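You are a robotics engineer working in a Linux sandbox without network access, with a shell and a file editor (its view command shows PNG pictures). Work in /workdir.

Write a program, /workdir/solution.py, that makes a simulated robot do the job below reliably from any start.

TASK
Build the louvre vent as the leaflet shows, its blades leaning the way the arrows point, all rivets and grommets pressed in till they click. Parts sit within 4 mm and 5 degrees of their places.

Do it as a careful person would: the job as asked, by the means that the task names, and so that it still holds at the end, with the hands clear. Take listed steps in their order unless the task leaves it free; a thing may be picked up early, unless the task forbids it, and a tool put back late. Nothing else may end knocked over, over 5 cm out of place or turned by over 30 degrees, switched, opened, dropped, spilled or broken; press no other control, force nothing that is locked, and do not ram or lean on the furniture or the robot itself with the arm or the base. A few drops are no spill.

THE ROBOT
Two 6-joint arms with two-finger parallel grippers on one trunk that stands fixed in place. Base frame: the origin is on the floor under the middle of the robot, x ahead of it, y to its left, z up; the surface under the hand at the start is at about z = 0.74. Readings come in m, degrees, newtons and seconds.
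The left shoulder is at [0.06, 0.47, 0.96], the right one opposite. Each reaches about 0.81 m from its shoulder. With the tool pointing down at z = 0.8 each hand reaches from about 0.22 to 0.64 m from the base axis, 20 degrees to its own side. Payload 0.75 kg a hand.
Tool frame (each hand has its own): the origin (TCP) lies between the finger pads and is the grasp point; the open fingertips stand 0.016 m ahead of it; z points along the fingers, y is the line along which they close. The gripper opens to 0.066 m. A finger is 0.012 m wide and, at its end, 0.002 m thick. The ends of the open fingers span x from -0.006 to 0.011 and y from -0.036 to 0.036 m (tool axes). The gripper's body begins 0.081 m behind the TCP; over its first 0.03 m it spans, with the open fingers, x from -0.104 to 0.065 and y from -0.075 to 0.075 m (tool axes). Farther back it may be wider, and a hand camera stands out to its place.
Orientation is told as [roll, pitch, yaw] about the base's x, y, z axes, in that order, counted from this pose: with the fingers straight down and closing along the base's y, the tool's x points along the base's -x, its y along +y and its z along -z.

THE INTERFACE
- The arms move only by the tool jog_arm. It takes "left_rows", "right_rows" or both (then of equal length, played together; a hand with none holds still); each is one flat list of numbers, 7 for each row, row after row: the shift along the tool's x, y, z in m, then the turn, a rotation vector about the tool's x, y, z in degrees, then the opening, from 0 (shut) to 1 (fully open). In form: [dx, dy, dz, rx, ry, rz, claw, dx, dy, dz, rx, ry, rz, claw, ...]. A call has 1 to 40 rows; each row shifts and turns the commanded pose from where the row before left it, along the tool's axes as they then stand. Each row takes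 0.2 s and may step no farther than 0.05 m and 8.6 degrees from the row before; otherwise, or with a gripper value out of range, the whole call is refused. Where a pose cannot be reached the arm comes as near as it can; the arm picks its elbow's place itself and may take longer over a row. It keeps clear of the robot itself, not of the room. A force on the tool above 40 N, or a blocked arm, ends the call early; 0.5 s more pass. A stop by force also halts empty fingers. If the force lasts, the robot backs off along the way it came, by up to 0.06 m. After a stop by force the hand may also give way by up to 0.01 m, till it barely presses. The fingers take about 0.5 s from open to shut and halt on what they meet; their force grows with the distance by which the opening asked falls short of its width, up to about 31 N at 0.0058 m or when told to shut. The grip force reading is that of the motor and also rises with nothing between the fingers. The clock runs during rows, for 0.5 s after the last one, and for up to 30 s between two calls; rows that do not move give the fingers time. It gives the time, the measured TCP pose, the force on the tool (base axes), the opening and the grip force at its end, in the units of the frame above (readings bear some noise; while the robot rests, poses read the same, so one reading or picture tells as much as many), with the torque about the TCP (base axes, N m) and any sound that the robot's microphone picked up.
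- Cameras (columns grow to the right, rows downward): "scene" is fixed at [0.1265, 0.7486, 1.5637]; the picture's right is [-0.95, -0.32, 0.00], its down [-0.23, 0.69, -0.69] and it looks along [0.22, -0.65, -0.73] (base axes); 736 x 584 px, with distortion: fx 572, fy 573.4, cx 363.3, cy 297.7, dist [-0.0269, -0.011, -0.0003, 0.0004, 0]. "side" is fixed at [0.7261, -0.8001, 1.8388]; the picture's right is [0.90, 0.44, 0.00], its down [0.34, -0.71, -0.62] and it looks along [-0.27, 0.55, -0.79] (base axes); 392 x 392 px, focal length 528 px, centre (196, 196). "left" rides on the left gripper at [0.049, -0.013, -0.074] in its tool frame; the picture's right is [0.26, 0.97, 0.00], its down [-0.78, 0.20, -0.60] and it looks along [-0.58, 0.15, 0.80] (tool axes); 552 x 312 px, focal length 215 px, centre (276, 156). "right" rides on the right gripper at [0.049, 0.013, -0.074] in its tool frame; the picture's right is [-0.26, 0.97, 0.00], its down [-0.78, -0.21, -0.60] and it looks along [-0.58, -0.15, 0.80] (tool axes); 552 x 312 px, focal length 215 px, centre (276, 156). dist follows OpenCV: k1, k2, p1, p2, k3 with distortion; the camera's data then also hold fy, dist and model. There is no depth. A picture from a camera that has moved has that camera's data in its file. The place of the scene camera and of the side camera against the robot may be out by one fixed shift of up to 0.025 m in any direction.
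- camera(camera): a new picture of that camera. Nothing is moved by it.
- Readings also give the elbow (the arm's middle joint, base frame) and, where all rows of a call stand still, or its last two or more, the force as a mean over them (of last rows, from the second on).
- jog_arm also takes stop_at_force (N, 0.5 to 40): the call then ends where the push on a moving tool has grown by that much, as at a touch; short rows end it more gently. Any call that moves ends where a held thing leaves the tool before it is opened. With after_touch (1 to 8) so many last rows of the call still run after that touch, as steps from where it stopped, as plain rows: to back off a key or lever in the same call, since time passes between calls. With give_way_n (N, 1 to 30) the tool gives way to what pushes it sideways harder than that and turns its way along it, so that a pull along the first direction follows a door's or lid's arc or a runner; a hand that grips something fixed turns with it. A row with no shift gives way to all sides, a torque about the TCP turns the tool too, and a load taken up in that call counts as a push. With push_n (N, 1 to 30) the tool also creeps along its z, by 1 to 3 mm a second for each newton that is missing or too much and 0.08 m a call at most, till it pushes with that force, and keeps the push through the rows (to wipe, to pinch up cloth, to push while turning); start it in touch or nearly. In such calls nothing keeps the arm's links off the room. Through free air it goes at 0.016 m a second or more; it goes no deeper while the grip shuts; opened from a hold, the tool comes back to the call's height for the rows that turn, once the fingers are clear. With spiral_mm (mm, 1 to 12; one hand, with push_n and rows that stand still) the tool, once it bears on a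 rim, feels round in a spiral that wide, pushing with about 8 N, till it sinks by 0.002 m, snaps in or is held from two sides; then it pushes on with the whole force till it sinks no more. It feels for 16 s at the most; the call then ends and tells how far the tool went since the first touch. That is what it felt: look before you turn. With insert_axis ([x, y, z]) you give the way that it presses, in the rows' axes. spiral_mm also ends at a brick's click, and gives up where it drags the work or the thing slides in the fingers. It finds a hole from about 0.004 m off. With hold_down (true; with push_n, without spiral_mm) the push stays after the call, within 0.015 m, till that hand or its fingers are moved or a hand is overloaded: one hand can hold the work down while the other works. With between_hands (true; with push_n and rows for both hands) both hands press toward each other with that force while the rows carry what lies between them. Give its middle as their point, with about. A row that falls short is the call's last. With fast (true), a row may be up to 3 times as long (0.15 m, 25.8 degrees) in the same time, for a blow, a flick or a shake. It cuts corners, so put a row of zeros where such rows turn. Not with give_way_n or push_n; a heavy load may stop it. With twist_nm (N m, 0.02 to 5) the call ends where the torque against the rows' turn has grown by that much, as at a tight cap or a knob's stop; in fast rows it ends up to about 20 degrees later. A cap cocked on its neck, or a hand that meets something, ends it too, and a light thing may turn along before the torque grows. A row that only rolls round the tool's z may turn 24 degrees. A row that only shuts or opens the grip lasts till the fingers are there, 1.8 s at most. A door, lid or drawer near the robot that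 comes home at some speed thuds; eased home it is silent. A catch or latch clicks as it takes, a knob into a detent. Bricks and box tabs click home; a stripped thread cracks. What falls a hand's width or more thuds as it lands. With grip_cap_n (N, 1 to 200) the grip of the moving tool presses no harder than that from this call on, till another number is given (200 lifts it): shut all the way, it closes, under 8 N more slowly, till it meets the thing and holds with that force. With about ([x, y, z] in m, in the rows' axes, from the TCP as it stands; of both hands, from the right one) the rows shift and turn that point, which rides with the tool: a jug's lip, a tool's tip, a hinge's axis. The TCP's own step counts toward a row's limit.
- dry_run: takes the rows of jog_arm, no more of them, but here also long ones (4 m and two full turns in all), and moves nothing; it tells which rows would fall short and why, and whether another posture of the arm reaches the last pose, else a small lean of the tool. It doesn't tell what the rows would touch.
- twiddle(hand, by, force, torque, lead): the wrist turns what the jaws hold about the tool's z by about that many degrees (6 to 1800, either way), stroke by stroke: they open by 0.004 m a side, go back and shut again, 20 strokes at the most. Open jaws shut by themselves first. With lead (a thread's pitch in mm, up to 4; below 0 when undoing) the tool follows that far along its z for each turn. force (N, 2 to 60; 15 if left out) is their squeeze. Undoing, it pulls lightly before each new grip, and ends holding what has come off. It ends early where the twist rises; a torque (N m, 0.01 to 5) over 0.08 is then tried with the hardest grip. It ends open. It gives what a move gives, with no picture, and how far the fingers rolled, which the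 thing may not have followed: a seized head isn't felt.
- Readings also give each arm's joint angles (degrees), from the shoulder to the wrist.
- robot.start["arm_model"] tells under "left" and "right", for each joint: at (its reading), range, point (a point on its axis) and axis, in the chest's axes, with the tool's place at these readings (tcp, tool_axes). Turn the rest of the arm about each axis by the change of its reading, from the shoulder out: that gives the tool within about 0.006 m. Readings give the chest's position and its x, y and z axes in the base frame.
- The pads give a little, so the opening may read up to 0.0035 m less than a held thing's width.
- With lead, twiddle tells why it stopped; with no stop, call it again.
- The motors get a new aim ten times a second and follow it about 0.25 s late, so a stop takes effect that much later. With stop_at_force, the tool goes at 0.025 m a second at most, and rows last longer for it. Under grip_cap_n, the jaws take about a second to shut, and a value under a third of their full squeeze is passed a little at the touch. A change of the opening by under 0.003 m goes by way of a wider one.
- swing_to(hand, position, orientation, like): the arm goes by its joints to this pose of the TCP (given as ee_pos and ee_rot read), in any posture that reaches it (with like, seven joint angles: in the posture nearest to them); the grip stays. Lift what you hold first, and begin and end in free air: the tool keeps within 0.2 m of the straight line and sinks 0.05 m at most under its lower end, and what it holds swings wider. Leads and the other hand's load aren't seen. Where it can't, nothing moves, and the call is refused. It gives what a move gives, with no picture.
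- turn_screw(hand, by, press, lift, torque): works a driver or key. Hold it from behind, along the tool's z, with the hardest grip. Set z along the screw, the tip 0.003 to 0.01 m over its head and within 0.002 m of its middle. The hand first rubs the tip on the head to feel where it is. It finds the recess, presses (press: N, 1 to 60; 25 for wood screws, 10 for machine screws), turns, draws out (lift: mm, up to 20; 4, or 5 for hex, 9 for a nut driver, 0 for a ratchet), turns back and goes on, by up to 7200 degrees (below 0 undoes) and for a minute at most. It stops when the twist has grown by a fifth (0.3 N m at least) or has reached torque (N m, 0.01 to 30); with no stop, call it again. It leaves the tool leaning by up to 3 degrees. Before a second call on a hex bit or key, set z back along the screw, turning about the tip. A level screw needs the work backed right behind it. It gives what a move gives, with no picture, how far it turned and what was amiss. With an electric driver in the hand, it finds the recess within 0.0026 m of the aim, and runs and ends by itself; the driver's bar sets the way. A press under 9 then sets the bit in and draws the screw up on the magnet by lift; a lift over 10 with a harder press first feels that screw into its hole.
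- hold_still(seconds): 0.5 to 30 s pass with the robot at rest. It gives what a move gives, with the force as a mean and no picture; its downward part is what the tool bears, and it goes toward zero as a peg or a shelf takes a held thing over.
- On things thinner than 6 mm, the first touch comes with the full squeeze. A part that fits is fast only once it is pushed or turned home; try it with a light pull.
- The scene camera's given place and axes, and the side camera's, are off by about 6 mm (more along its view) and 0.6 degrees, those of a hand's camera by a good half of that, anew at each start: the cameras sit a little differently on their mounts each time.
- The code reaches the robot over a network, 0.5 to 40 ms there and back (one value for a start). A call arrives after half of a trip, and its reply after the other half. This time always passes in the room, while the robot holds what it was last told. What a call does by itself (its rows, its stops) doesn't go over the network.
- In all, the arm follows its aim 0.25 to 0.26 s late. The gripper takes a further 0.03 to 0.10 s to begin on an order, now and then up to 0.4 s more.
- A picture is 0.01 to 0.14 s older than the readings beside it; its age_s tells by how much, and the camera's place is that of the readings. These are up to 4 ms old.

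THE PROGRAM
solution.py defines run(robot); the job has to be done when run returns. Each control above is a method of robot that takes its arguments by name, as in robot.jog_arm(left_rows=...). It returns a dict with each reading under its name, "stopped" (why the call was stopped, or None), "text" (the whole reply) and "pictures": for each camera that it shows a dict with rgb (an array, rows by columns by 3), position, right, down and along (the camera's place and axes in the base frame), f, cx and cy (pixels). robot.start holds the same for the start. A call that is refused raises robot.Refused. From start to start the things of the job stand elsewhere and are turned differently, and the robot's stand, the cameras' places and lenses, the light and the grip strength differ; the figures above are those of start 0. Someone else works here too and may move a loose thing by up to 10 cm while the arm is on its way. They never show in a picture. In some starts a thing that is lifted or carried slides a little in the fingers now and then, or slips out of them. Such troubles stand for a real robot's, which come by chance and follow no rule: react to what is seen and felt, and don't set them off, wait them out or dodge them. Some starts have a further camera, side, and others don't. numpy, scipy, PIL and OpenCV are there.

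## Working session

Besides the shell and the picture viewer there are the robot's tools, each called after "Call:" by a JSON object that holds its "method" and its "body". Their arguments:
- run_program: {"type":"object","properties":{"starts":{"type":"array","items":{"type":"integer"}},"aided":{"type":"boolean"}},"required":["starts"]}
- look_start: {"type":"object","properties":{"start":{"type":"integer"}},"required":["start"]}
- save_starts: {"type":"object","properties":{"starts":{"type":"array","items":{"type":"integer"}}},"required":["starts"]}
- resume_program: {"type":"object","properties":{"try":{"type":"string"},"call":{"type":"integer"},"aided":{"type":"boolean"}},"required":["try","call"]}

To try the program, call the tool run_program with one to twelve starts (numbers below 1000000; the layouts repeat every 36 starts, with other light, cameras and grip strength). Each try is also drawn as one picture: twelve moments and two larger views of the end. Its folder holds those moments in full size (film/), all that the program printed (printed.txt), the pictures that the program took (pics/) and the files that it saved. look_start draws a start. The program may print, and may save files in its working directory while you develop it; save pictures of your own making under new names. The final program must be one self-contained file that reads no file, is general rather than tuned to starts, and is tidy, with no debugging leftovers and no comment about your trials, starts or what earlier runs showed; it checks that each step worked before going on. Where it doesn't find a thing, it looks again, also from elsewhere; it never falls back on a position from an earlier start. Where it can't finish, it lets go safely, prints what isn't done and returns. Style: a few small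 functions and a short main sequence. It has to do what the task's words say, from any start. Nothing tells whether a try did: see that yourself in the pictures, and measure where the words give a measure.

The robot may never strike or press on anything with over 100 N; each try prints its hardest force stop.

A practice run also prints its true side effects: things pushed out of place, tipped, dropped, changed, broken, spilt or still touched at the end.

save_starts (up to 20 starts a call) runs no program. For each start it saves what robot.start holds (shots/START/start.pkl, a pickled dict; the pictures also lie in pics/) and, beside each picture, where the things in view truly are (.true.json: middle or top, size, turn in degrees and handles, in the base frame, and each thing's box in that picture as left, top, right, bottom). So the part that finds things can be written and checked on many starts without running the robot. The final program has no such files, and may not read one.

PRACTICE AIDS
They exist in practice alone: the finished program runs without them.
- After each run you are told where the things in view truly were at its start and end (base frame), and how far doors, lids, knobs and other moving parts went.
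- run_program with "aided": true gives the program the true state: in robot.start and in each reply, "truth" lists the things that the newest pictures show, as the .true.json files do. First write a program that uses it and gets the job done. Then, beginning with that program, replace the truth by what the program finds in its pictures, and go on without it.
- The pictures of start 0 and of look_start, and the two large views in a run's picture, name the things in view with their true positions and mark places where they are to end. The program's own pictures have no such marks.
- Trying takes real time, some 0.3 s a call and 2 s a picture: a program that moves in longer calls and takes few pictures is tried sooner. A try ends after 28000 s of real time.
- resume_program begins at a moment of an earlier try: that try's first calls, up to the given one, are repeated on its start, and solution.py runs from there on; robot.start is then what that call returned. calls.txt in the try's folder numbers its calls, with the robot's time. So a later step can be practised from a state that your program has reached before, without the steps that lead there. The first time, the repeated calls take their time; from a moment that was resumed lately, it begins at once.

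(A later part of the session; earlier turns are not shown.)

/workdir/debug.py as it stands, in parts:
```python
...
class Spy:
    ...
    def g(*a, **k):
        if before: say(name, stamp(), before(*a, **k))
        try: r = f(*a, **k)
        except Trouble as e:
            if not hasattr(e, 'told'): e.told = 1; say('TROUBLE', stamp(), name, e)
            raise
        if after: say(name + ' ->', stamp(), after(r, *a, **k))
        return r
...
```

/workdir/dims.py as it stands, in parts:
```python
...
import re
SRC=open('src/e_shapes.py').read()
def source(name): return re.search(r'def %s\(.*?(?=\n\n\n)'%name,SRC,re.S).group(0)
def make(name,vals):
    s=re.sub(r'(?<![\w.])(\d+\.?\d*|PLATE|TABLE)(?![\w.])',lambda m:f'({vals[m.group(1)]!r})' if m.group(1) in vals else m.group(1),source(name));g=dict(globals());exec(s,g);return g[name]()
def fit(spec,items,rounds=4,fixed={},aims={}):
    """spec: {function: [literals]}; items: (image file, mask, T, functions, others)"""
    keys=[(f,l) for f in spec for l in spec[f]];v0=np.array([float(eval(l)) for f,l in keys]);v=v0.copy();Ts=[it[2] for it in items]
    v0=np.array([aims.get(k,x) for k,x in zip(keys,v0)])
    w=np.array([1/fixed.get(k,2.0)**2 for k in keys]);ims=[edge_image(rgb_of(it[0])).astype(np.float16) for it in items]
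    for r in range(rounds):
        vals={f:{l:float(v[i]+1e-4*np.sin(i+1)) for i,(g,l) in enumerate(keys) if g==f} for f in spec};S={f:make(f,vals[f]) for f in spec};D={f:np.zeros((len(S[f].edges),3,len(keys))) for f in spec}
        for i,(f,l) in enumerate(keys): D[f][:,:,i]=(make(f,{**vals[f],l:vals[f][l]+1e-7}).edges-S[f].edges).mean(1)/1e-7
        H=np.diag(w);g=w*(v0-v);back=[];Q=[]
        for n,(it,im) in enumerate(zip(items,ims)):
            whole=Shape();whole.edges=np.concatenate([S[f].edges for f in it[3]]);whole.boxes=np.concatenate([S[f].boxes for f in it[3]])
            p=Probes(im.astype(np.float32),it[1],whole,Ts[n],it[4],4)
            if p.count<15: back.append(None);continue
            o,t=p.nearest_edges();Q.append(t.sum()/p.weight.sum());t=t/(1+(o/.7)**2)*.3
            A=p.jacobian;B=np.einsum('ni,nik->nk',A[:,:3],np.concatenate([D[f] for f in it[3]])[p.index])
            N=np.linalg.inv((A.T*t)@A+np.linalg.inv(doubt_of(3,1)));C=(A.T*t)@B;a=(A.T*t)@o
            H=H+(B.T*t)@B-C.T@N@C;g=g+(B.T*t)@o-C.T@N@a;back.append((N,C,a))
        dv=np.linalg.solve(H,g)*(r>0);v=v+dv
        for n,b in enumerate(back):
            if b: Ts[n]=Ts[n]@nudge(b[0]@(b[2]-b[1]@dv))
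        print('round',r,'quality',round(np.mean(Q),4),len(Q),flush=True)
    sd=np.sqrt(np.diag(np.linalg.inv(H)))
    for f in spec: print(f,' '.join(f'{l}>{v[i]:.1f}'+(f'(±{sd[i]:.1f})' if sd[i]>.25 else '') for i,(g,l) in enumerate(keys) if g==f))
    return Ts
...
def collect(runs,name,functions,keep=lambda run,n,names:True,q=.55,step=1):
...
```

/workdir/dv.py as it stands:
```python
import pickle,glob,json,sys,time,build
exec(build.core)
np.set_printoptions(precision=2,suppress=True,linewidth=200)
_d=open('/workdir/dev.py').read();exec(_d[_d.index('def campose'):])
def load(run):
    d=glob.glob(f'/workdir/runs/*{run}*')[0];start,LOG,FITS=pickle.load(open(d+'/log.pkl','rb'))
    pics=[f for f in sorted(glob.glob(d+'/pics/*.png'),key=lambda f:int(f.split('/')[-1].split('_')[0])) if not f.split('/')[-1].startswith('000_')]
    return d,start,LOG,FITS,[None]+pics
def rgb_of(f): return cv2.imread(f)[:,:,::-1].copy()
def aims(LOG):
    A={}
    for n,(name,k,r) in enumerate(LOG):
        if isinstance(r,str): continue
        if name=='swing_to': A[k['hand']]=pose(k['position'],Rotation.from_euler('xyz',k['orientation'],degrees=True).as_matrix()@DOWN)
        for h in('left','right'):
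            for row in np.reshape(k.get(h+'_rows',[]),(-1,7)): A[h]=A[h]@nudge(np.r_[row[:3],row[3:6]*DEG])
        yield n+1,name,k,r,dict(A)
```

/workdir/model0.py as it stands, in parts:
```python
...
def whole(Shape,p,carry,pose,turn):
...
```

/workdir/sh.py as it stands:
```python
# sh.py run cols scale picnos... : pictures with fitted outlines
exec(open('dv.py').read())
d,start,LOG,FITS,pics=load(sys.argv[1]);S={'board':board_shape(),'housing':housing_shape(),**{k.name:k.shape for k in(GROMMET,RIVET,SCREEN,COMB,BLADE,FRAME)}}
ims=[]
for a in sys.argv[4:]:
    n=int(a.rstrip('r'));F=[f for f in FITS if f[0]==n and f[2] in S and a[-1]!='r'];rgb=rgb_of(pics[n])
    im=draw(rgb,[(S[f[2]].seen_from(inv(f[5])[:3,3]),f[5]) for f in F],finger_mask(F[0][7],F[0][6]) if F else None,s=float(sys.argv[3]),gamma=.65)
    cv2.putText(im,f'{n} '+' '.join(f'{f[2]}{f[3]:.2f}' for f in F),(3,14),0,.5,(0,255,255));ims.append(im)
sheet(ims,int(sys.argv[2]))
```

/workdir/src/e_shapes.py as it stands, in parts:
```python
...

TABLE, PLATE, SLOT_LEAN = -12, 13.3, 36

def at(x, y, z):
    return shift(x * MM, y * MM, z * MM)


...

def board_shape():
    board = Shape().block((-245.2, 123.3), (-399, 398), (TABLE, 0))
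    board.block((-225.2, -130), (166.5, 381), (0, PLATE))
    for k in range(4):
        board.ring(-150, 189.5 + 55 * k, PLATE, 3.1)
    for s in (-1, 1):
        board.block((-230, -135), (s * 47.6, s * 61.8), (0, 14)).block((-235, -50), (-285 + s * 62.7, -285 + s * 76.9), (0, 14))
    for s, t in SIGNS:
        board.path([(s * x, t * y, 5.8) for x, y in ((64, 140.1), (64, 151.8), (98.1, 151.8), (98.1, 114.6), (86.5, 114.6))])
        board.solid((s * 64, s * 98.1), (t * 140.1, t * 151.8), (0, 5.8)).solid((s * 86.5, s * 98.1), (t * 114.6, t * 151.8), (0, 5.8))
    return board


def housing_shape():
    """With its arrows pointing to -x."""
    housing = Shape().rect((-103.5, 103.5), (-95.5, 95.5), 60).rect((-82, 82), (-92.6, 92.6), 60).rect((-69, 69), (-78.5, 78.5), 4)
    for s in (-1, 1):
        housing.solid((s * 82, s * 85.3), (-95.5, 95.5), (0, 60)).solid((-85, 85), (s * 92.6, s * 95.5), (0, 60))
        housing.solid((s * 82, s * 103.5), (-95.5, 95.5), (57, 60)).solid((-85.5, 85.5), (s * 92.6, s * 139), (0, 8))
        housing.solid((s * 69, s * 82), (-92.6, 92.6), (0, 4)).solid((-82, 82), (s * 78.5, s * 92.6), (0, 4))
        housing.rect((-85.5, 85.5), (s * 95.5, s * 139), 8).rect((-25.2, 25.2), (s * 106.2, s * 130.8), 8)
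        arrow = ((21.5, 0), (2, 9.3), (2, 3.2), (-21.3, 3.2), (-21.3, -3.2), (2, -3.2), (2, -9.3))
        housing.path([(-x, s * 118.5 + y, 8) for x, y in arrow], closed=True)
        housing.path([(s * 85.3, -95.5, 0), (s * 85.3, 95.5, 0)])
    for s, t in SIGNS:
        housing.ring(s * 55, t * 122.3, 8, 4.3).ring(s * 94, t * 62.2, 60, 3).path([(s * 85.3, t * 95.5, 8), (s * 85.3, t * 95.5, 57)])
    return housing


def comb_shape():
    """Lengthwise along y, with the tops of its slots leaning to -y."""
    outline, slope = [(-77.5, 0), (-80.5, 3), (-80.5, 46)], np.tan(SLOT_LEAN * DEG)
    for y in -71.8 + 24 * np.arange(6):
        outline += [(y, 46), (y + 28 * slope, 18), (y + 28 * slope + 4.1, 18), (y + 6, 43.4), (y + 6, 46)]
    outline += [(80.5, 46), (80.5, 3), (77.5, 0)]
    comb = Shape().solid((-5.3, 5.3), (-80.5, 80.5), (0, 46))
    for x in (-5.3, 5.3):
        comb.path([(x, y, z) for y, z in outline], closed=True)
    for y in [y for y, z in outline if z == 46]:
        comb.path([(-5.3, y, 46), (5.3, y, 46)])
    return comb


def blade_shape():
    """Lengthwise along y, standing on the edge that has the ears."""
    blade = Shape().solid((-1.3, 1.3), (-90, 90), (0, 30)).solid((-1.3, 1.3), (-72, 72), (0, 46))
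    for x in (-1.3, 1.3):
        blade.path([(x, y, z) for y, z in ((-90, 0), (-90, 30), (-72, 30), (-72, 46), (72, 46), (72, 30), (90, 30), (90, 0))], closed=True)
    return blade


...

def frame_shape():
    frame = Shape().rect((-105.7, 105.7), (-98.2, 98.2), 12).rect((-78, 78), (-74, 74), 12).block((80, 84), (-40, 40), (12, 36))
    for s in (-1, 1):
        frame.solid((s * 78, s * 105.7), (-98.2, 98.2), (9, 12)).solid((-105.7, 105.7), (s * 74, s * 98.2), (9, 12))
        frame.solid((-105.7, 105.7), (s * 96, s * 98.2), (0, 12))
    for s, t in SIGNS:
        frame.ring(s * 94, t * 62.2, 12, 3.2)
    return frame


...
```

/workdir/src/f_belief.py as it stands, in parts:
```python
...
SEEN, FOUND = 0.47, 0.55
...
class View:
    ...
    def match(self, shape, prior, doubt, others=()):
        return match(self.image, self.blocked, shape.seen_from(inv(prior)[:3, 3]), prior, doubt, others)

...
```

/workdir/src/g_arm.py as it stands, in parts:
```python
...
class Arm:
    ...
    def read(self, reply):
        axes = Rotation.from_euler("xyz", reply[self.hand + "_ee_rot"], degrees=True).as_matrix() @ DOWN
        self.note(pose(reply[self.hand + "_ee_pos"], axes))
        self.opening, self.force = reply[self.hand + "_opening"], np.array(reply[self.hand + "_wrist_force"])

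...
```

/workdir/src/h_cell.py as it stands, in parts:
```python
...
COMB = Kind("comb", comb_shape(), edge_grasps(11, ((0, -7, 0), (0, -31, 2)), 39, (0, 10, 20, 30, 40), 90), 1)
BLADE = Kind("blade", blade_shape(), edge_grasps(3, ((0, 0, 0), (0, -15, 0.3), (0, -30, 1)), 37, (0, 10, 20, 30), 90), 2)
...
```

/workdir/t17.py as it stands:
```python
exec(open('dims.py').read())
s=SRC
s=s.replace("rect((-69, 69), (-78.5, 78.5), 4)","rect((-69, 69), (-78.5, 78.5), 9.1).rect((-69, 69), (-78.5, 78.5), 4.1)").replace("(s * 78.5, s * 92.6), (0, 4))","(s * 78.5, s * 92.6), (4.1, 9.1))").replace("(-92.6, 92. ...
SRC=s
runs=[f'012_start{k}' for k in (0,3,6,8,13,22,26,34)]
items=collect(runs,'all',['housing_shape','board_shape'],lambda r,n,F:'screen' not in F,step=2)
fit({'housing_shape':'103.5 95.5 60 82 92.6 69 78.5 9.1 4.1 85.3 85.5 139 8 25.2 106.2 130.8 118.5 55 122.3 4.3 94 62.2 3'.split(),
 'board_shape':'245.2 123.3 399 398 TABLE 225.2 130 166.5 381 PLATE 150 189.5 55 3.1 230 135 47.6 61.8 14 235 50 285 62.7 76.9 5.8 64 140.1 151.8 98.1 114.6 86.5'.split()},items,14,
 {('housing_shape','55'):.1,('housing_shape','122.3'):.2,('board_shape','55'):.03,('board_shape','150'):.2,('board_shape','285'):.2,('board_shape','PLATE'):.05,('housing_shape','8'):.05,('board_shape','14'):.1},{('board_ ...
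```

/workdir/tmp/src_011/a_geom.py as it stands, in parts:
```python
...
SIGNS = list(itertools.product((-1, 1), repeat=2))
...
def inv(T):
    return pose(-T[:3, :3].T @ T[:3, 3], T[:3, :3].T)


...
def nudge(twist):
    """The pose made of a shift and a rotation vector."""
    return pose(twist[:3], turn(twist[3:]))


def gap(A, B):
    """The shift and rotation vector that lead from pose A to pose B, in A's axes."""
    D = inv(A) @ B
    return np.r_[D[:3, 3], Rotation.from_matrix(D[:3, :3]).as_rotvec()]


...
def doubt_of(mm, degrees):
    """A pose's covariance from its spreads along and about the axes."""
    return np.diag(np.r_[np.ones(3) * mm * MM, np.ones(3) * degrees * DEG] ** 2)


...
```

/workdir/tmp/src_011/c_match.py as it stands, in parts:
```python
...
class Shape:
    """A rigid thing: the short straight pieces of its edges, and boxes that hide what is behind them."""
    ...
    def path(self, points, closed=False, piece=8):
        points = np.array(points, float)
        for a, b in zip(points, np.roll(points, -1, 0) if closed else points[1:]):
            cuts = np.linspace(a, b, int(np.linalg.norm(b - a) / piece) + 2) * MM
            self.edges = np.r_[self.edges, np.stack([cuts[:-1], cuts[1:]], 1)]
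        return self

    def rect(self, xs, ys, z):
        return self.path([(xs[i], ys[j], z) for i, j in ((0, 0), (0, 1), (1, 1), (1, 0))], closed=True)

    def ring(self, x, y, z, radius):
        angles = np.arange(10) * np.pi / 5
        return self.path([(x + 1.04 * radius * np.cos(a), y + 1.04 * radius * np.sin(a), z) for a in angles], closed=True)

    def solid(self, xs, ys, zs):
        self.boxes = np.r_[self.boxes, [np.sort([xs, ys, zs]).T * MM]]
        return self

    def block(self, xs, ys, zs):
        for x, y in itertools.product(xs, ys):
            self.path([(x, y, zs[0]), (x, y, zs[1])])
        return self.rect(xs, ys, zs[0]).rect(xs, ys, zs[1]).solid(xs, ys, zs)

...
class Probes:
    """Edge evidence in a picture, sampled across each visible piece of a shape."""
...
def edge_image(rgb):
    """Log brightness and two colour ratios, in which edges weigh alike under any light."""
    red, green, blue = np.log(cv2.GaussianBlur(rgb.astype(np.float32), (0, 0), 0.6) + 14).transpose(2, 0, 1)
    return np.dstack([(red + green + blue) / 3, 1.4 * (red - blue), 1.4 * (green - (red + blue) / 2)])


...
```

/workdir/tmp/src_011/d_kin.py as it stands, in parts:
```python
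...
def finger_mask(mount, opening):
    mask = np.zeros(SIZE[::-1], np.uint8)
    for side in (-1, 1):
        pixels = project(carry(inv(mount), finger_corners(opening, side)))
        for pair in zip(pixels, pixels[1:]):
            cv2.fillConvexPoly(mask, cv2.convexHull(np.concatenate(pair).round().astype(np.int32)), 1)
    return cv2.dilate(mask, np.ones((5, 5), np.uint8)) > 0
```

View /workdir/tmp/a.png

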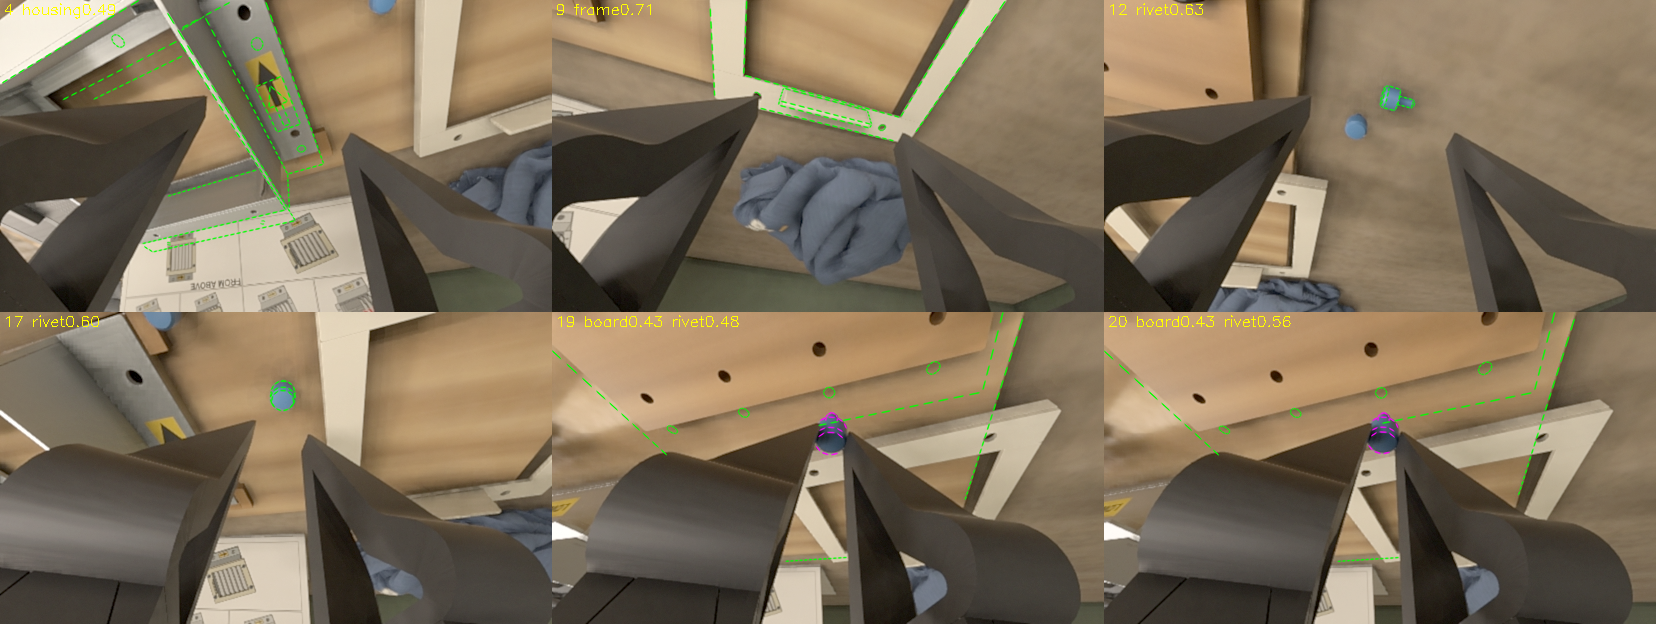

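```bash
cd /workdir; export OMP_NUM_THREADS=1 OPENBLAS_NUM_THREADS=1; cp -r src tmp/src_012; head -30 runs/012_start13/log.txt; timeout 560 python3 t17.py 2>&1 | tail -4
```

```text
    pic 1 l all q0.76 [-0.4  0.9 -1.7 -0.1 -0.1  0.3]
    pic 2 r all q0.76 [-1.3 -1.7  3.5  0.1 -0.2 -0.1]
    best pic 3 q0.71 (array([524.6, -15.2, 743.1]), array([ 0., -0.,  1.]), -1)
    pic 3 l all q0.50 [ 19.1   1.9 -10.    2.6   1.    0.2]
    pic 4 l all q0.49 [ 0.7 -1.3  3.8 -0.2  0.8 -0.4]
    pic 4 l housing q0.49 [-0.1  0.   0.1 -0.   0.1 -0. ]
    odds 119.5
    odds 126.2
    pic 5 r all q0.74 [-29.2   4.7   3.9   0.9   1.7  -0.5]
    pic 5 r housing q0.75 [-0.2  0.3 -0.4 -0.  -0.1  0. ]
    odds 180.2
    odds 168.7
    pic 6 l all q0.50 [ 4.1 -1.4  2.7 -0.4 -0.4  0.1]
    pic 6 l housing q0.57 [ 0.  -0.1 -0.1 -0.  -0.1 -0.1]
    odds 107.7
    odds 107.6
    pic 7 r all q0.75 [-2.1  0.3  0.6 -0.1 -0.2  0. ]
    pic 7 r housing q0.73 [-0.1  0.   0.1  0.1  0.1  0.1]
    odds 180.1
    odds 167.9
orient -> [call 21 t76] housing -2
seek [call 21 t76] frame
    pic 8 l all q0.46 [0. 0. 0. 0. 0. 0.]
    best pic 8 q0.75 (array([557.8, 288.7, 750.9]), array([0., 0., 1.]), -1)
    pic 8 l frame q0.75 [-0.   0.1  0.2 -0.5  0.2  0. ]
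seek -> [call 24 t92] [[5.0, 335.0, -3.0, 1.0, -1]]
    pic 9 l all q0.44 [0. 0. 0. 0. 0. 0.]
    pic 9 l frame q0.71 [-2.1 -1.4 -2.4  0.8 -0.5 -0.1]
    odds 132.7
    odds 108.6
round 12 quality 0.6669 210
round 13 quality 0.6666 210
housing_shape 103.5>103.4 95.5>94.8 60>61.6 82>81.4 92.6>91.5 69>67.8 78.5>77.4 9.1>11.3 4.1>7.0 85.3>84.5 85.5>85.6 139>138.2 8>10.0 25.2>24.8 106.2>106.1 130.8>129.6 118.5>117.9 55>55.0 122.3>122.0 4.3>4.3 94>93.8(±0.4) 62.2>61.8(±0.4) 3>2.6(±0.3)
board_shape 245.2>244.9 123.3>124.1 399>399.4(±0.4) 398>398.7(±0.3) TABLE>-10.1 225.2>224.9 130>129.9 166.5>166.7 381>381.0(±0.3) PLATE>14.0 150>149.9 189.5>189.8 55>55.0 3.1>3.3 230>229.8 135>135.2 47.6>47.8 61.8>61.7 14>14.0 235>234.7(±0.4) 50>50.4(±0.5) 285>285.1 62.7>62.2 76.9>76.8 5.8>7.5 64>63.9 140.1>140.1(±2.0) 151.8>150.7 98.1>98.0 114.6>113.6 86.5>86.5(±2.0)
```

```bash
cd /workdir; export OMP_NUM_THREADS=1 OPENBLAS_NUM_THREADS=1; grep -n "best\|rivet" runs/012_start22/log.txt | head -30;  python3 sh.py 012_start3 2 1.3 7r 8r 9r 11r && cp tmp/a.png tmp/b.png; tail -30 runs/012_start34/log.txt | cut -c1-220 | grep -v "File\|\^\|~"
```

```text
3:    best pic 3 q0.71 (array([522. ,  57.9, 754.9]), array([0., 0., 1.]), 1)
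12:    best pic 5 q0.75 (array([530.1, 439.6, 747.6]), array([ 0., -0.,  1.]), 119)
20:seek [call 13 t38] rivet
23:    best pic 8 q0.55 (array([456. , 239.4, 764.3]), array([-0.,  0.,  1.]), 0)
25:    best pic 9 q0.54 (array([282. , 476. , 752.2]), array([-0.,  0.,  1.]), 0)
27:    best pic 10 q0.57 (array([565.1, 269.7, 764.2]), array([-0.,  0.,  1.]), 0)
28:    pic 10 l rivet q0.58 [-0.1 -0.   0.1 -0.   0.  -0. ]
30:    best pic 11 q0.63 (array([344.8, 213.7, 764.2]), array([-0.,  0.,  1.]), 0)
31:    pic 11 l rivet q0.63 [-0.  -0.   0.1 -0.  -0.  -0. ]
34:    best pic 13 q0.55 (array([282. , 476.2, 752.1]), array([0., 0., 1.]), 0)
37:    best pic 16 q0.57 (array([455. , 239.3, 764.1]), array([-0.,  0.,  1.]), 0)
38:    pic 16 l rivet q0.57 [-0.1  0.   0.1 -0.  -0.   0. ]
40:    best pic 17 q0.54 (array([281.9, 476.1, 752. ]), array([0., 0., 1.]), 0)
43:    best pic 19 q0.54 (array([281.8, 476.4, 751.9]), array([0., 0., 1.]), 0)
46:    best pic 21 q0.54 (array([281.7, 476.5, 751.8]), array([0., 0., 1.]), 0)
65:TROUBLE [call 89 t262] seek a rivet was not found
71:    gather_rivets(cell)
73:  File "solution.py", line 1315, in gather_rivets
74:    seek(cell, *cell.rivets)
81:<run_path>.Trouble: a rivet was not found
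    pic 9 l all q0.69 [-0.1  0.3  3.6 -0.2 -0.9 -0.1]
    best pic 9 q0.63 (array([331.5,  15.5, 765.5]), array([ 0., -0.,  1.]), 0)
    pic 9 l rivet q0.63 [-0.1  0.1  0.2  0.   0.   0. ]
    pic 11 l all q0.73 [ 0.6 -0.4  0.7 -0.1  0.1  0. ]
    pic 12 l all q0.61 [-1.   1.2  0.6 -0.2  0.1  0. ]
    best pic 12 q0.59 (array([421.8, 316.7, 753.8]), array([0., 0., 1.]), 0)
    pic 12 l rivet q0.59 [-0.5 -0.1  1.2 -0.   0.  -0. ]
    pic 14 l all q0.71 [ 1.2 -0.2  3.3 -0.3 -0.   0.1]
    pic 15 r all q0.68 [-16.3  13.5  -4.    3.3  -0.5   0. ]
    pic 16 r all q0.74 [ 0.8 -8.4  3.8 -0.3 -0.7 -0.1]
    pic 17 r all q0.72 [ 0.1  1.  -2.1  0.  -0.1  0.3]
    pic 18 l all q0.70 [ 0.8 -1.4  0.5 -0.1  0.   0.2]
  ! call 43 t164.9 stopped in row 38 (right hand): the force on the tool passed its limit at 40 N (the readings are from after the stop); the commanded pose is now the measured one stops so far: 1, the hardest at 40 N | 
TROUBLE [call 43 t165] seek the right arm was stopped
n.py", line 886, in look_at
    arm.travel(max(poses, key=lambda T: min(arm.margin(T), arm.room(T, FULL_OPENING) - 15, 5)))
    self.move(T)
    self.follow(self.line(self.pose(), ends[0], 0.1) + across + self.line(ends[1], T, 0.1))
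    self.send(aims + [aims[-1]] + (push is None) * [aims[-1], self.command(path[-1] + self.bias)])
    raise Trouble(f"the {self.hand} arm was stopped")
<run_path>.Trouble: the right arm was stopped
```

View /workdir/tmp/b.png

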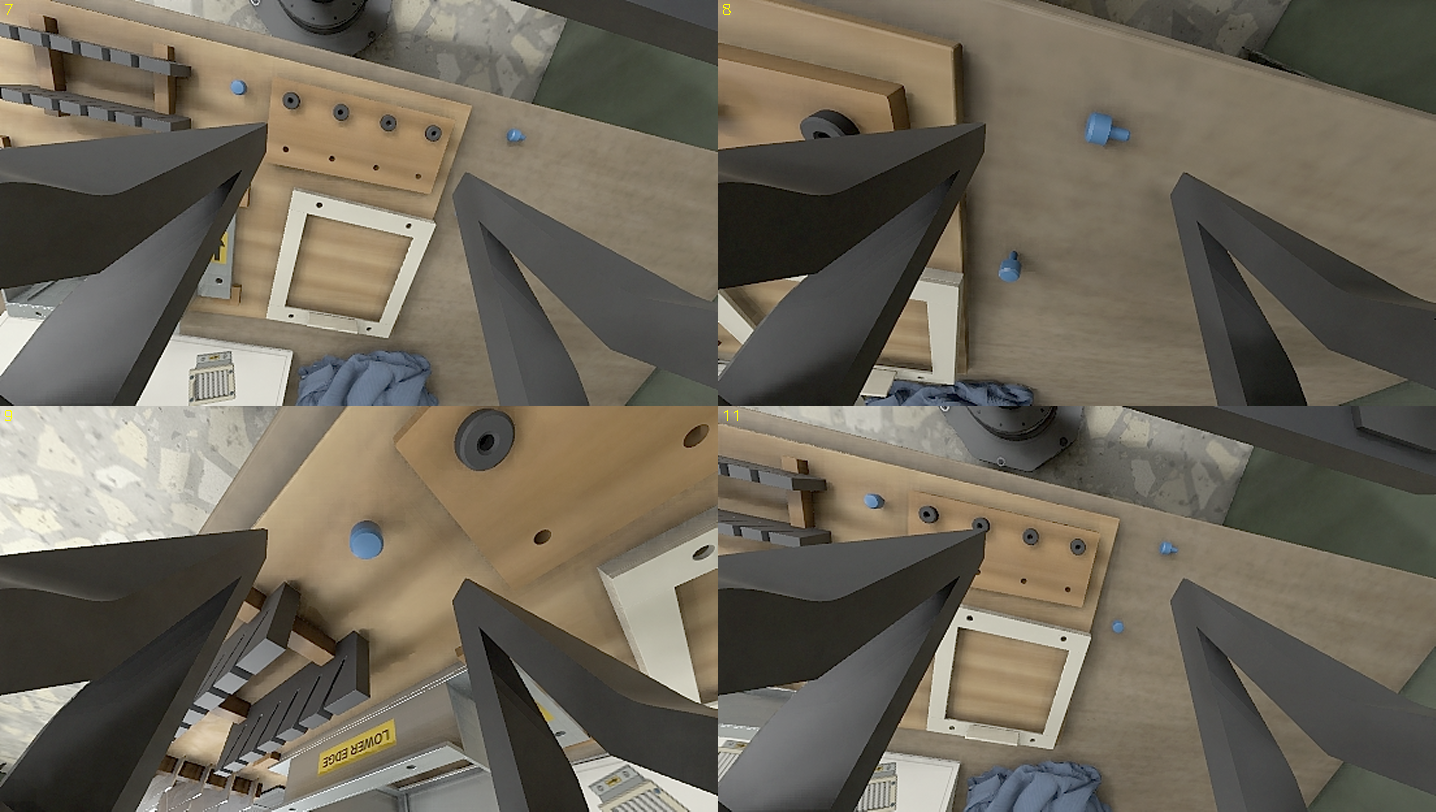

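```bash
cd /workdir; export OMP_NUM_THREADS=1 OPENBLAS_NUM_THREADS=1; sed -i "s#glob.glob(f'/workdir/runs/\*{run}\*')\[0\]#f'/workdir/runs/{run}'#" dv.py; cat > t18.py <<'E'
exec(open('dv.py').read())
d,start,LOG,FITS,pics=load('012_start34')
for n,name,k,r,A in aims(LOG):
    if 38<=n<=43 and name!='camera':
        print(n,name,[ (a,len(b)//7) for a,b in k.items() if 'rows' in a],r['left_ee_pos'],r['left_ee_rot'],r['right_ee_pos'],r['right_ee_rot'],r['right_joint angles'],r['right_wrist_force'], A['right'][:3,3])
E
python3 t18.py; ls runs/012_start34/film; sed -n 8,20p runs/012_start34/log.txt
```

```text
39 jog_arm [('right_rows', 32)] [0.3352, 0.4053, 0.9833] [-4.5, -9.9, -3.9] [0.3499, -0.4148, 0.9826] [-1.1, -12.3, 12.1] [11.4, -17.7, 0.0, 124.4, -1.1, 61.1, -0.1] [-0.1, -0.8, -0.4] [ 0.35 -0.41  0.99]
40 jog_arm [('left_rows', 31)] [0.5285, 0.2307, 1.0248] [-4.8, 3.2, 4.5] [0.3502, -0.4145, 0.9827] [-1.1, -12.5, 12.1] [11.5, -17.8, 0.0, 124.5, -1.1, 60.9, -0.1] [1.6, -0.2, 0.0] [ 0.35 -0.41  0.99]
42 jog_arm [('left_rows', 30)] [0.3365, 0.4165, 0.9815] [-4.1, -9.2, -1.6] [0.3502, -0.4144, 0.9828] [-1.1, -12.5, 12.1] [11.5, -17.9, 0.0, 124.5, -1.1, 60.9, -0.1] [2.3, 0.6, 0.1] [ 0.35 -0.41  0.99]
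43 jog_arm [('right_rows', 40)] [0.3365, 0.4161, 0.9816] [-4.1, -9.3, -1.7] [0.5841, -0.1658, 0.8909] [-1.7, -6.0, 2.8] [31.6, 62.5, 0.0, 19.2, -4.4, 93.9, 28.3] [0.7, 1.1, -1.6] [ 0.6  -0.15  0.85]
00_0s.png
01_21s.png
02_40s.png
03_46s.png
04_61s.png
05_77s.png
06_91s.png
07_104s.png
08_121s.png
09_133s.png
10_156s.png
11_165s.png
    odds 239.6
orient -> [call 9 t21] housing 2
seek [call 9 t21] frame
    pic 5 l all q0.68 [ 2.1  0.4  1.5  0.2 -0.1  0. ]
    best pic 5 q0.75 (array([543.3, 184.6, 749.7]), array([0., 0., 1.]), -1)
    pic 5 l frame q0.75 [ 0.   0.  -0.2  0.1 -0.   0. ]
seek -> [call 11 t27] [[10.0, 297.0, -3.0, 1.0, -1]]
    pic 6 l all q0.72 [ 0.1 -2.8  0.4 -0.1  0.3 -0. ]
    pic 6 l frame q0.71 [ 0.3  0.6  0.6  0.4 -0.4  0. ]
    odds 144.7
    odds 117.4
orient -> [call 13 t40] frame -2
seek [call 13 t40] rivet
```

View /workdir/runs/012_start34/film.png

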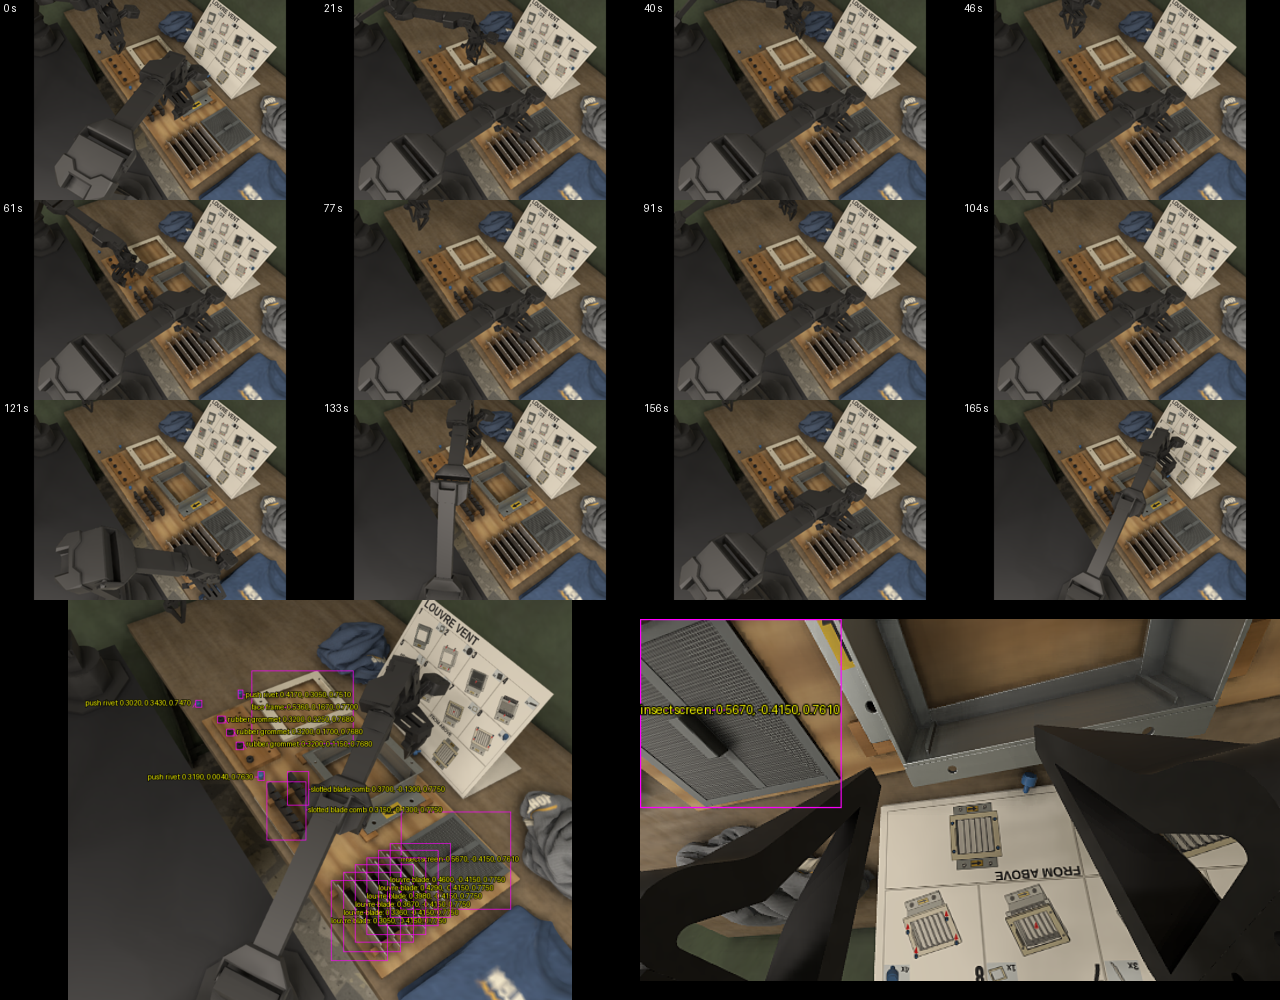

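```bash
cd /workdir; export OMP_NUM_THREADS=1 OPENBLAS_NUM_THREADS=1; python3 - <<'E'
import re
p='src/e_shapes.py';s=open(p).read()
def put(name,new):
    global s
    s=re.sub(r'def %s\(.*?(?=\n\n\n)'%name,lambda m:new.strip('\n'),s,1,re.S)
s=s.replace("TABLE, PLATE, SLOT_LEAN = -12, 13.3, 36","TABLE, PLATE, FOOT, RIM, SLOT_LEAN = -12, 14, 10, 62, 36")
put('board_shape','''
def board_shape():
    board = Shape().block((-245, 124), (-399, 399), (TABLE, 0))
    board.block((-225, -130), (166.7, 381), (0, PLATE))
    for k in range(4):
        board.ring(-150, 189.9 + 55 * k, PLATE, 3.3)
    for s in (-1, 1):
        board.block((-230, -135), (s * 47.8, s * 61.8), (0, 14)).block((-235, -50), (-285 + s * 62.3, -285 + s * 76.8), (0, 14))
    for s, t in SIGNS:
        board.path([(s * x, t * y, 7.7) for x, y in ((64, 139), (64, 150.7), (98, 150.7), (98, 113.6), (86.5, 113.6))])
        board.solid((s * 64, s * 98), (t * 139, t * 150.7), (0, 7.7)).solid((s * 86.5, s * 98), (t * 113.6, t * 150.7), (0, 7.7))
    return board
''')
put('housing_shape','''
def housing_shape():
    """With its arrows pointing to -x."""
    housing = Shape().rect((-103.4, 103.4), (-94.8, 94.8), RIM).rect((-81.4, 81.4), (-91.5, 91.5), RIM)
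    housing.rect((-67.8, 67.8), (-77.4, 77.4), FOOT).rect((-67.8, 67.8), (-77.4, 77.4), 7)
    for s in (-1, 1):
        housing.solid((s * 81.4, s * 84.5), (-94.8, 94.8), (0, RIM)).solid((-84.5, 84.5), (s * 91.5, s * 94.8), (0, RIM))
        housing.solid((s * 81.4, s * 103.4), (-94.8, 94.8), (59, RIM)).solid((-85.6, 85.6), (s * 91.5, s * 138.2), (0, FOOT))
        housing.solid((s * 67.8, s * 81.4), (-91.5, 91.5), (7, FOOT)).solid((-81.4, 81.4), (s * 77.4, s * 91.5), (7, FOOT))
        housing.rect((-85.6, 85.6), (s * 94.8, s * 138.2), FOOT).rect((-24.8, 24.8), (s * 106.1, s * 129.6), FOOT)
        arrow = ((21.5, 0), (2, 9.3), (2, 3.2), (-21.3, 3.2), (-21.3, -3.2), (2, -3.2), (2, -9.3))
        housing.path([(-x, s * 117.9 + y, FOOT) for x, y in arrow], closed=True)
        housing.path([(s * 84.5, -94.8, 0), (s * 84.5, 94.8, 0)])
    for s, t in SIGNS:
        housing.ring(s * 55, t * 122, FOOT, 4.3).ring(s * 94, t * 62, RIM, 2.9).path([(s * 84.5, t * 94.8, FOOT), (s * 84.5, t * 94.8, 59)])
    return housing
''')
open(p,'w').write(s)
E
cat > t19.py <<'E'
exec(open('dims.py').read())
runs=[f'012_start{k}' for k in (0,3,6,8,22,26,34)]
C=[at(x,-.5,0) for x in(-155,-210)];B=[at(-65-31*k,-285.5,0) for k in range(6)]
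IT={'comb':[],'blade':[]}
for run in runs:
    d,start,LOG,FITS,pics=load(run)
    for f in FITS:
        if f[2]!='all' or f[3]<.6 or f[0]<4 or sum(g[0]==f[0] and g[2]=='all' for g in FITS)>1: continue
        for name,P,S in(('comb',C,COMB.shape),('blade',B,BLADE.shape)):
            for k,p in enumerate(P):
                T=f[5]@p
                if np.linalg.norm(T[:3,3])>.2 or T[2,3]<.04: continue
                im=edge_image(rgb_of(pics[f[0]]));mask=finger_mask(f[7],f[6]);oth=[(S,f[5]@q) for q in P if q is not p]+[(board_shape(),f[5]),(housing_shape(),f[5])]
                T,_,q=match(im,mask,S,T,doubt_of(1.5,.7),oth)
                if q>.5 and Probes(im,mask,S,T,oth,4).count>40: IT[name].append((pics[f[0]],mask,T,[name+'_shape'],oth));print(name,k,run,f[0],round(q,2),show(gap(f[5]@p,T))) if 0 else 0
pickle.dump({k:[(a,b,c,d,[(s.boxes,T) for s,T in e]) for a,b,c,d,e in v] for k,v in IT.items()},open('tmp/it.pkl','wb'))
print({k:len(v) for k,v in IT.items()})
fit({'comb_shape':'77.5 80.5 46 71.8 24 28 18 4.1 6 43.4 5.3'.split()[:8]+['43.4','5.3']},IT['comb'][:90],8,{('comb_shape','80.5'):.3})
fit({'blade_shape':'1.3 90 30 72 46'.split()},IT['blade'][:90],8,{('blade_shape','90'):.3})
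items=collect(runs,'frame',['frame_shape'],q=.6)
fit({'frame_shape':'105.7 98.2 12 78 74 80 84 40 36 94 62.2 3.2'.split()},items,8,{('frame_shape','12'):.05,('frame_shape','94'):.1,('frame_shape','62.2'):.1},{('frame_shape','62.2'):62})
E
timeout 570 python3 t19.py 2>&1 | grep -v "round [1-6]"
```

```text
{'comb': 48, 'blade': 0}
round 0 quality 0.7553 48
round 7 quality 0.7536 48
numpy/_core/fromnumeric.py:3860: RuntimeWarning: Mean of empty slice.
  return _methods._mean(a, axis=axis, dtype=dtype,
numpy/_core/_methods.py:144: RuntimeWarning: invalid value encountered in scalar divide
  ret = ret.dtype.type(ret / rcount)
comb_shape 77.5>76.9(±1.4) 80.5>80.4 46>46.3(±0.3) 71.8>71.5 24>23.9 28>28.7(±0.4) 18>18.5(±0.4) 4.1>3.3 43.4>44.3(±0.4) 5.3>5.4
round 0 quality nan 0
round 7 quality nan 0
blade_shape 1.3>1.3(±2.0) 90>90.0(±0.3) 30>30.0(±2.0) 72>72.0(±2.0) 46>46.0(±2.0)
round 0 quality 0.7525 14
round 7 quality 0.7728 14
frame_shape 105.7>106.6(±0.3) 98.2>98.7(±0.3) 12>12.0 78>77.9(±0.3) 74>73.9(±0.3) 80>78.6(±0.4) 84>83.0(±0.4) 40>38.3(±0.6) 36>37.5(±0.6) 94>94.0 62.2>62.0 3.2>3.0(±0.4)<stdin>:5: DeprecationWarning: 'count' is passed as positional argument
```

```bash
cd /workdir; export OMP_NUM_THREADS=1 OPENBLAS_NUM_THREADS=1; python3 - <<'E'
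p='src/e_shapes.py';s=open(p).read()
s=s.replace("105.7","106").replace("block((80, 84), (-40, 40), (12, 36))","block((79, 83), (-39, 39), (12, 36))").replace("t * 62.2, 12, 3.2","t * 62, 12, 3.2")
open(p,'w').write(s)
E
cat > t20.py <<'E'
exec(open('dv.py').read())
H,Bd=housing_shape(),board_shape();whole=Shape();whole.edges=np.r_[H.edges,Bd.edges]
rng=np.random.default_rng(1);R=[]
def others(T): return [(H,T),(Bd,T)]+[(COMB.shape,T@at(x,0,0)) for x in(-155,-210)]+[(BLADE.shape,T@at(-65-31*k,-285.5,0)) for k in range(6)]
for run in [f'012_start{k}' for k in sys.argv[1:]]:
    d,start,LOG,FITS,pics=load(run)
    F=[f for f in FITS if f[2]=='all' and f[0]>2 and f[3]>SEEN and sum(g[0]==f[0] and g[2]=='all' for g in FITS)==1]
    for f in F[::2]:
        im=edge_image(rgb_of(pics[f[0]]));mask=finger_mask(f[7],f[6]);T,_,q=match(im,mask,whole,f[5],doubt_of(2,.5),others(f[5]))
        n=Probes(im,mask,whole,T,others(T),4).weight.sum()
        W=[]
        for k in range(3):
            P=T@nudge(np.r_[rng.normal(size=3)*[.012,.012,.006],rng.normal(size=3)*.01])
            U,_,w=match(im,mask,whole,P,doubt_of(3,.6),others(P));e=np.linalg.norm(gap(inv(T),inv(U))[:3])*1e3
            if e>6: W.append(round(w,2))
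        R.append((run,f[0],round(f[3],2),round(q,2),int(n),W))
pickle.dump(R,open(f'tmp/q{sys.argv[1]}.pkl','wb'))
E
(timeout 570 python3 t20.py 0 3 8 34 &  timeout 570 python3 t20.py 6 22 26; wait); python3 - <<'E'
import pickle,numpy as np
R=pickle.load(open('tmp/q0.pkl','rb'))+pickle.load(open('tmp/q6.pkl','rb'))
q=np.array([r[3] for r in R]);w=np.concatenate([r[5] for r in R]);o=np.array([r[2] for r in R])
P=[0,2,5,10,25,50,75,90,95,98,100];print(len(q),len(w));print(np.percentile(o,P).round(2));print(np.percentile(q,P).round(2));print(np.percentile(w,P).round(2))
print([ (r[0][9:],r[1],float(r[3]),r[4],[float(x) for x in r[5]]) for r in R if r[3]<.57])
E
```

```text
274 527
[0.51 0.56 0.59 0.64 0.67 0.71 0.73 0.73 0.74 0.74 0.75]
[0.   0.   0.48 0.57 0.61 0.66 0.7  0.72 0.73 0.74 0.75]
[0.   0.   0.04 0.28 0.39 0.47 0.53 0.59 0.63 0.69 0.74]
[('0', 29, 0.54, 70, [0.13, 0.28]), ('0', 33, 0.0, 64, [0.49, 0.49, 0.0]), ('0', 35, 0.49, 49, [0.38, 0.56]), ('3', 11, 0.0, 86, [0.53, 0.0, 0.0]), ('3', 25, 0.0, 32, [0.18, 0.55]), ('3', 33, 0.0, 32, [0.63, 0.61]), ('8', 11, 0.0, 68, [0.0, 0.27]), ('8', 23, 0.46, 57, [0.3, 0.47, 0.4]), ('8', 29, 0.0, 9, [0.0, 0.14, 0.0]), ('34', 12, 0.0, 67, [0.53, 0.58, 0.62]), ('6', 21, 0.0, 51, [0.36, 0.35]), ('6', 25, 0.56, 64, [0.45, 0.27]), ('6', 27, 0.56, 79, [0.46]), ('6', 75, 0.56, 137, [0.56, 0.56, 0.56]), ('6', 87, 0.51, 104, [0.52, 0.59, 0.49]), ('6', 91, 0.45, 106, [0.53, 0.6, 0.58]), ('6', 95, 0.52, 102, [0.52, 0.51, 0.5]), ('6', 97, 0.52, 97, [0.5, 0.55, 0.48]), ('22', 41, 0.0, 34, [0.0, 0.6, 0.47]), ('26', 9, 0.43, 43, [0.49, 0.2, 0.36]), ('26', 26, 0.54, 68, [0.45, 0.29, 0.35]), ('26', 28, 0.0, 28, [0.2, 0.0, 0.51]), ('26', 30, 0.28, 87, [0.25, 0.46]), ('26', 82, 0.56, 217, [0.31])]
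```

```bash
cd /workdir; grep -n -B6 -A4 "heard: pop" runs/*/log.txt | grep -v "  pic " | sed 's/runs\///; s/log.txt//; s/  */ /g' | cut -c1-190
```

```text
012_start6/-267- lined [call 363 t758] [ 0.2 -0.6 0.6 -0.3 0. 0.2]
012_start6/-268- at 0 lag 1.7 [ 0.6 -0. 1.6 -0.2 -0.2 -0.1] F [-0.5 1.1 3.2]
012_start6/-269- at 0 lag 1.5 [ 0.4 -0.1 1.4 -0.2 -0.1 -0.1] F [-3.4 3.8 3.8]
012_start6/-270- ! call 368 t763.3 None heard: snap
012_start6/:271: ! call 369 t764.0 None heard: pop
012_start6/-275-sits -> [call 373 t768] True grommet [-0.2 -0.5 0.2 0.2 -0.1 -0. ]
--
012_start8/-182- lined [call 219 t441] [ 0.4 0.5 0. -0.1 -0.1 -0.1]
012_start8/-183- at 0 lag 0.7 [-0. -0.7 0.7 -0.1 -0. 0.1] F [0.9 0.9 2.5]
012_start8/-184- at 0 lag 0.8 [ 0.2 -0.3 0.8 0.1 -0. 0.1] F [-3.7 -3. 3.8]
012_start8/-185- ! call 224 t446.3 None heard: snap
012_start8/:186: ! call 225 t447.0 None heard: pop
012_start8/-190-sits -> [call 229 t452] True grommet [ 0.1 0.2 0.5 0.1 -0. -0. ]
--
012_start8/-210- lined [call 259 t520] [-0.3 0.8 0.5 -0.1 0.3 -0.1]
012_start8/-211- at 0 lag 1.3 [ 0.6 -0.4 1.3 -0.2 0.1 0.1] F [-4.9 4.3 2.6]
012_start8/-212- at 0 lag 1.6 [ 0.6 -0.5 1.6 -0.1 -0.3 -0.4] F [ 2.5 -1.4 3.2]
012_start8/-213- ! call 264 t524.8 None heard: snap
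012_start8/:214: ! call 265 t525.7 None heard: pop
012_start8/-218-sits -> [call 269 t530] True grommet [-0.1 -0.6 -0. 0.2 -0. 0. ]
```

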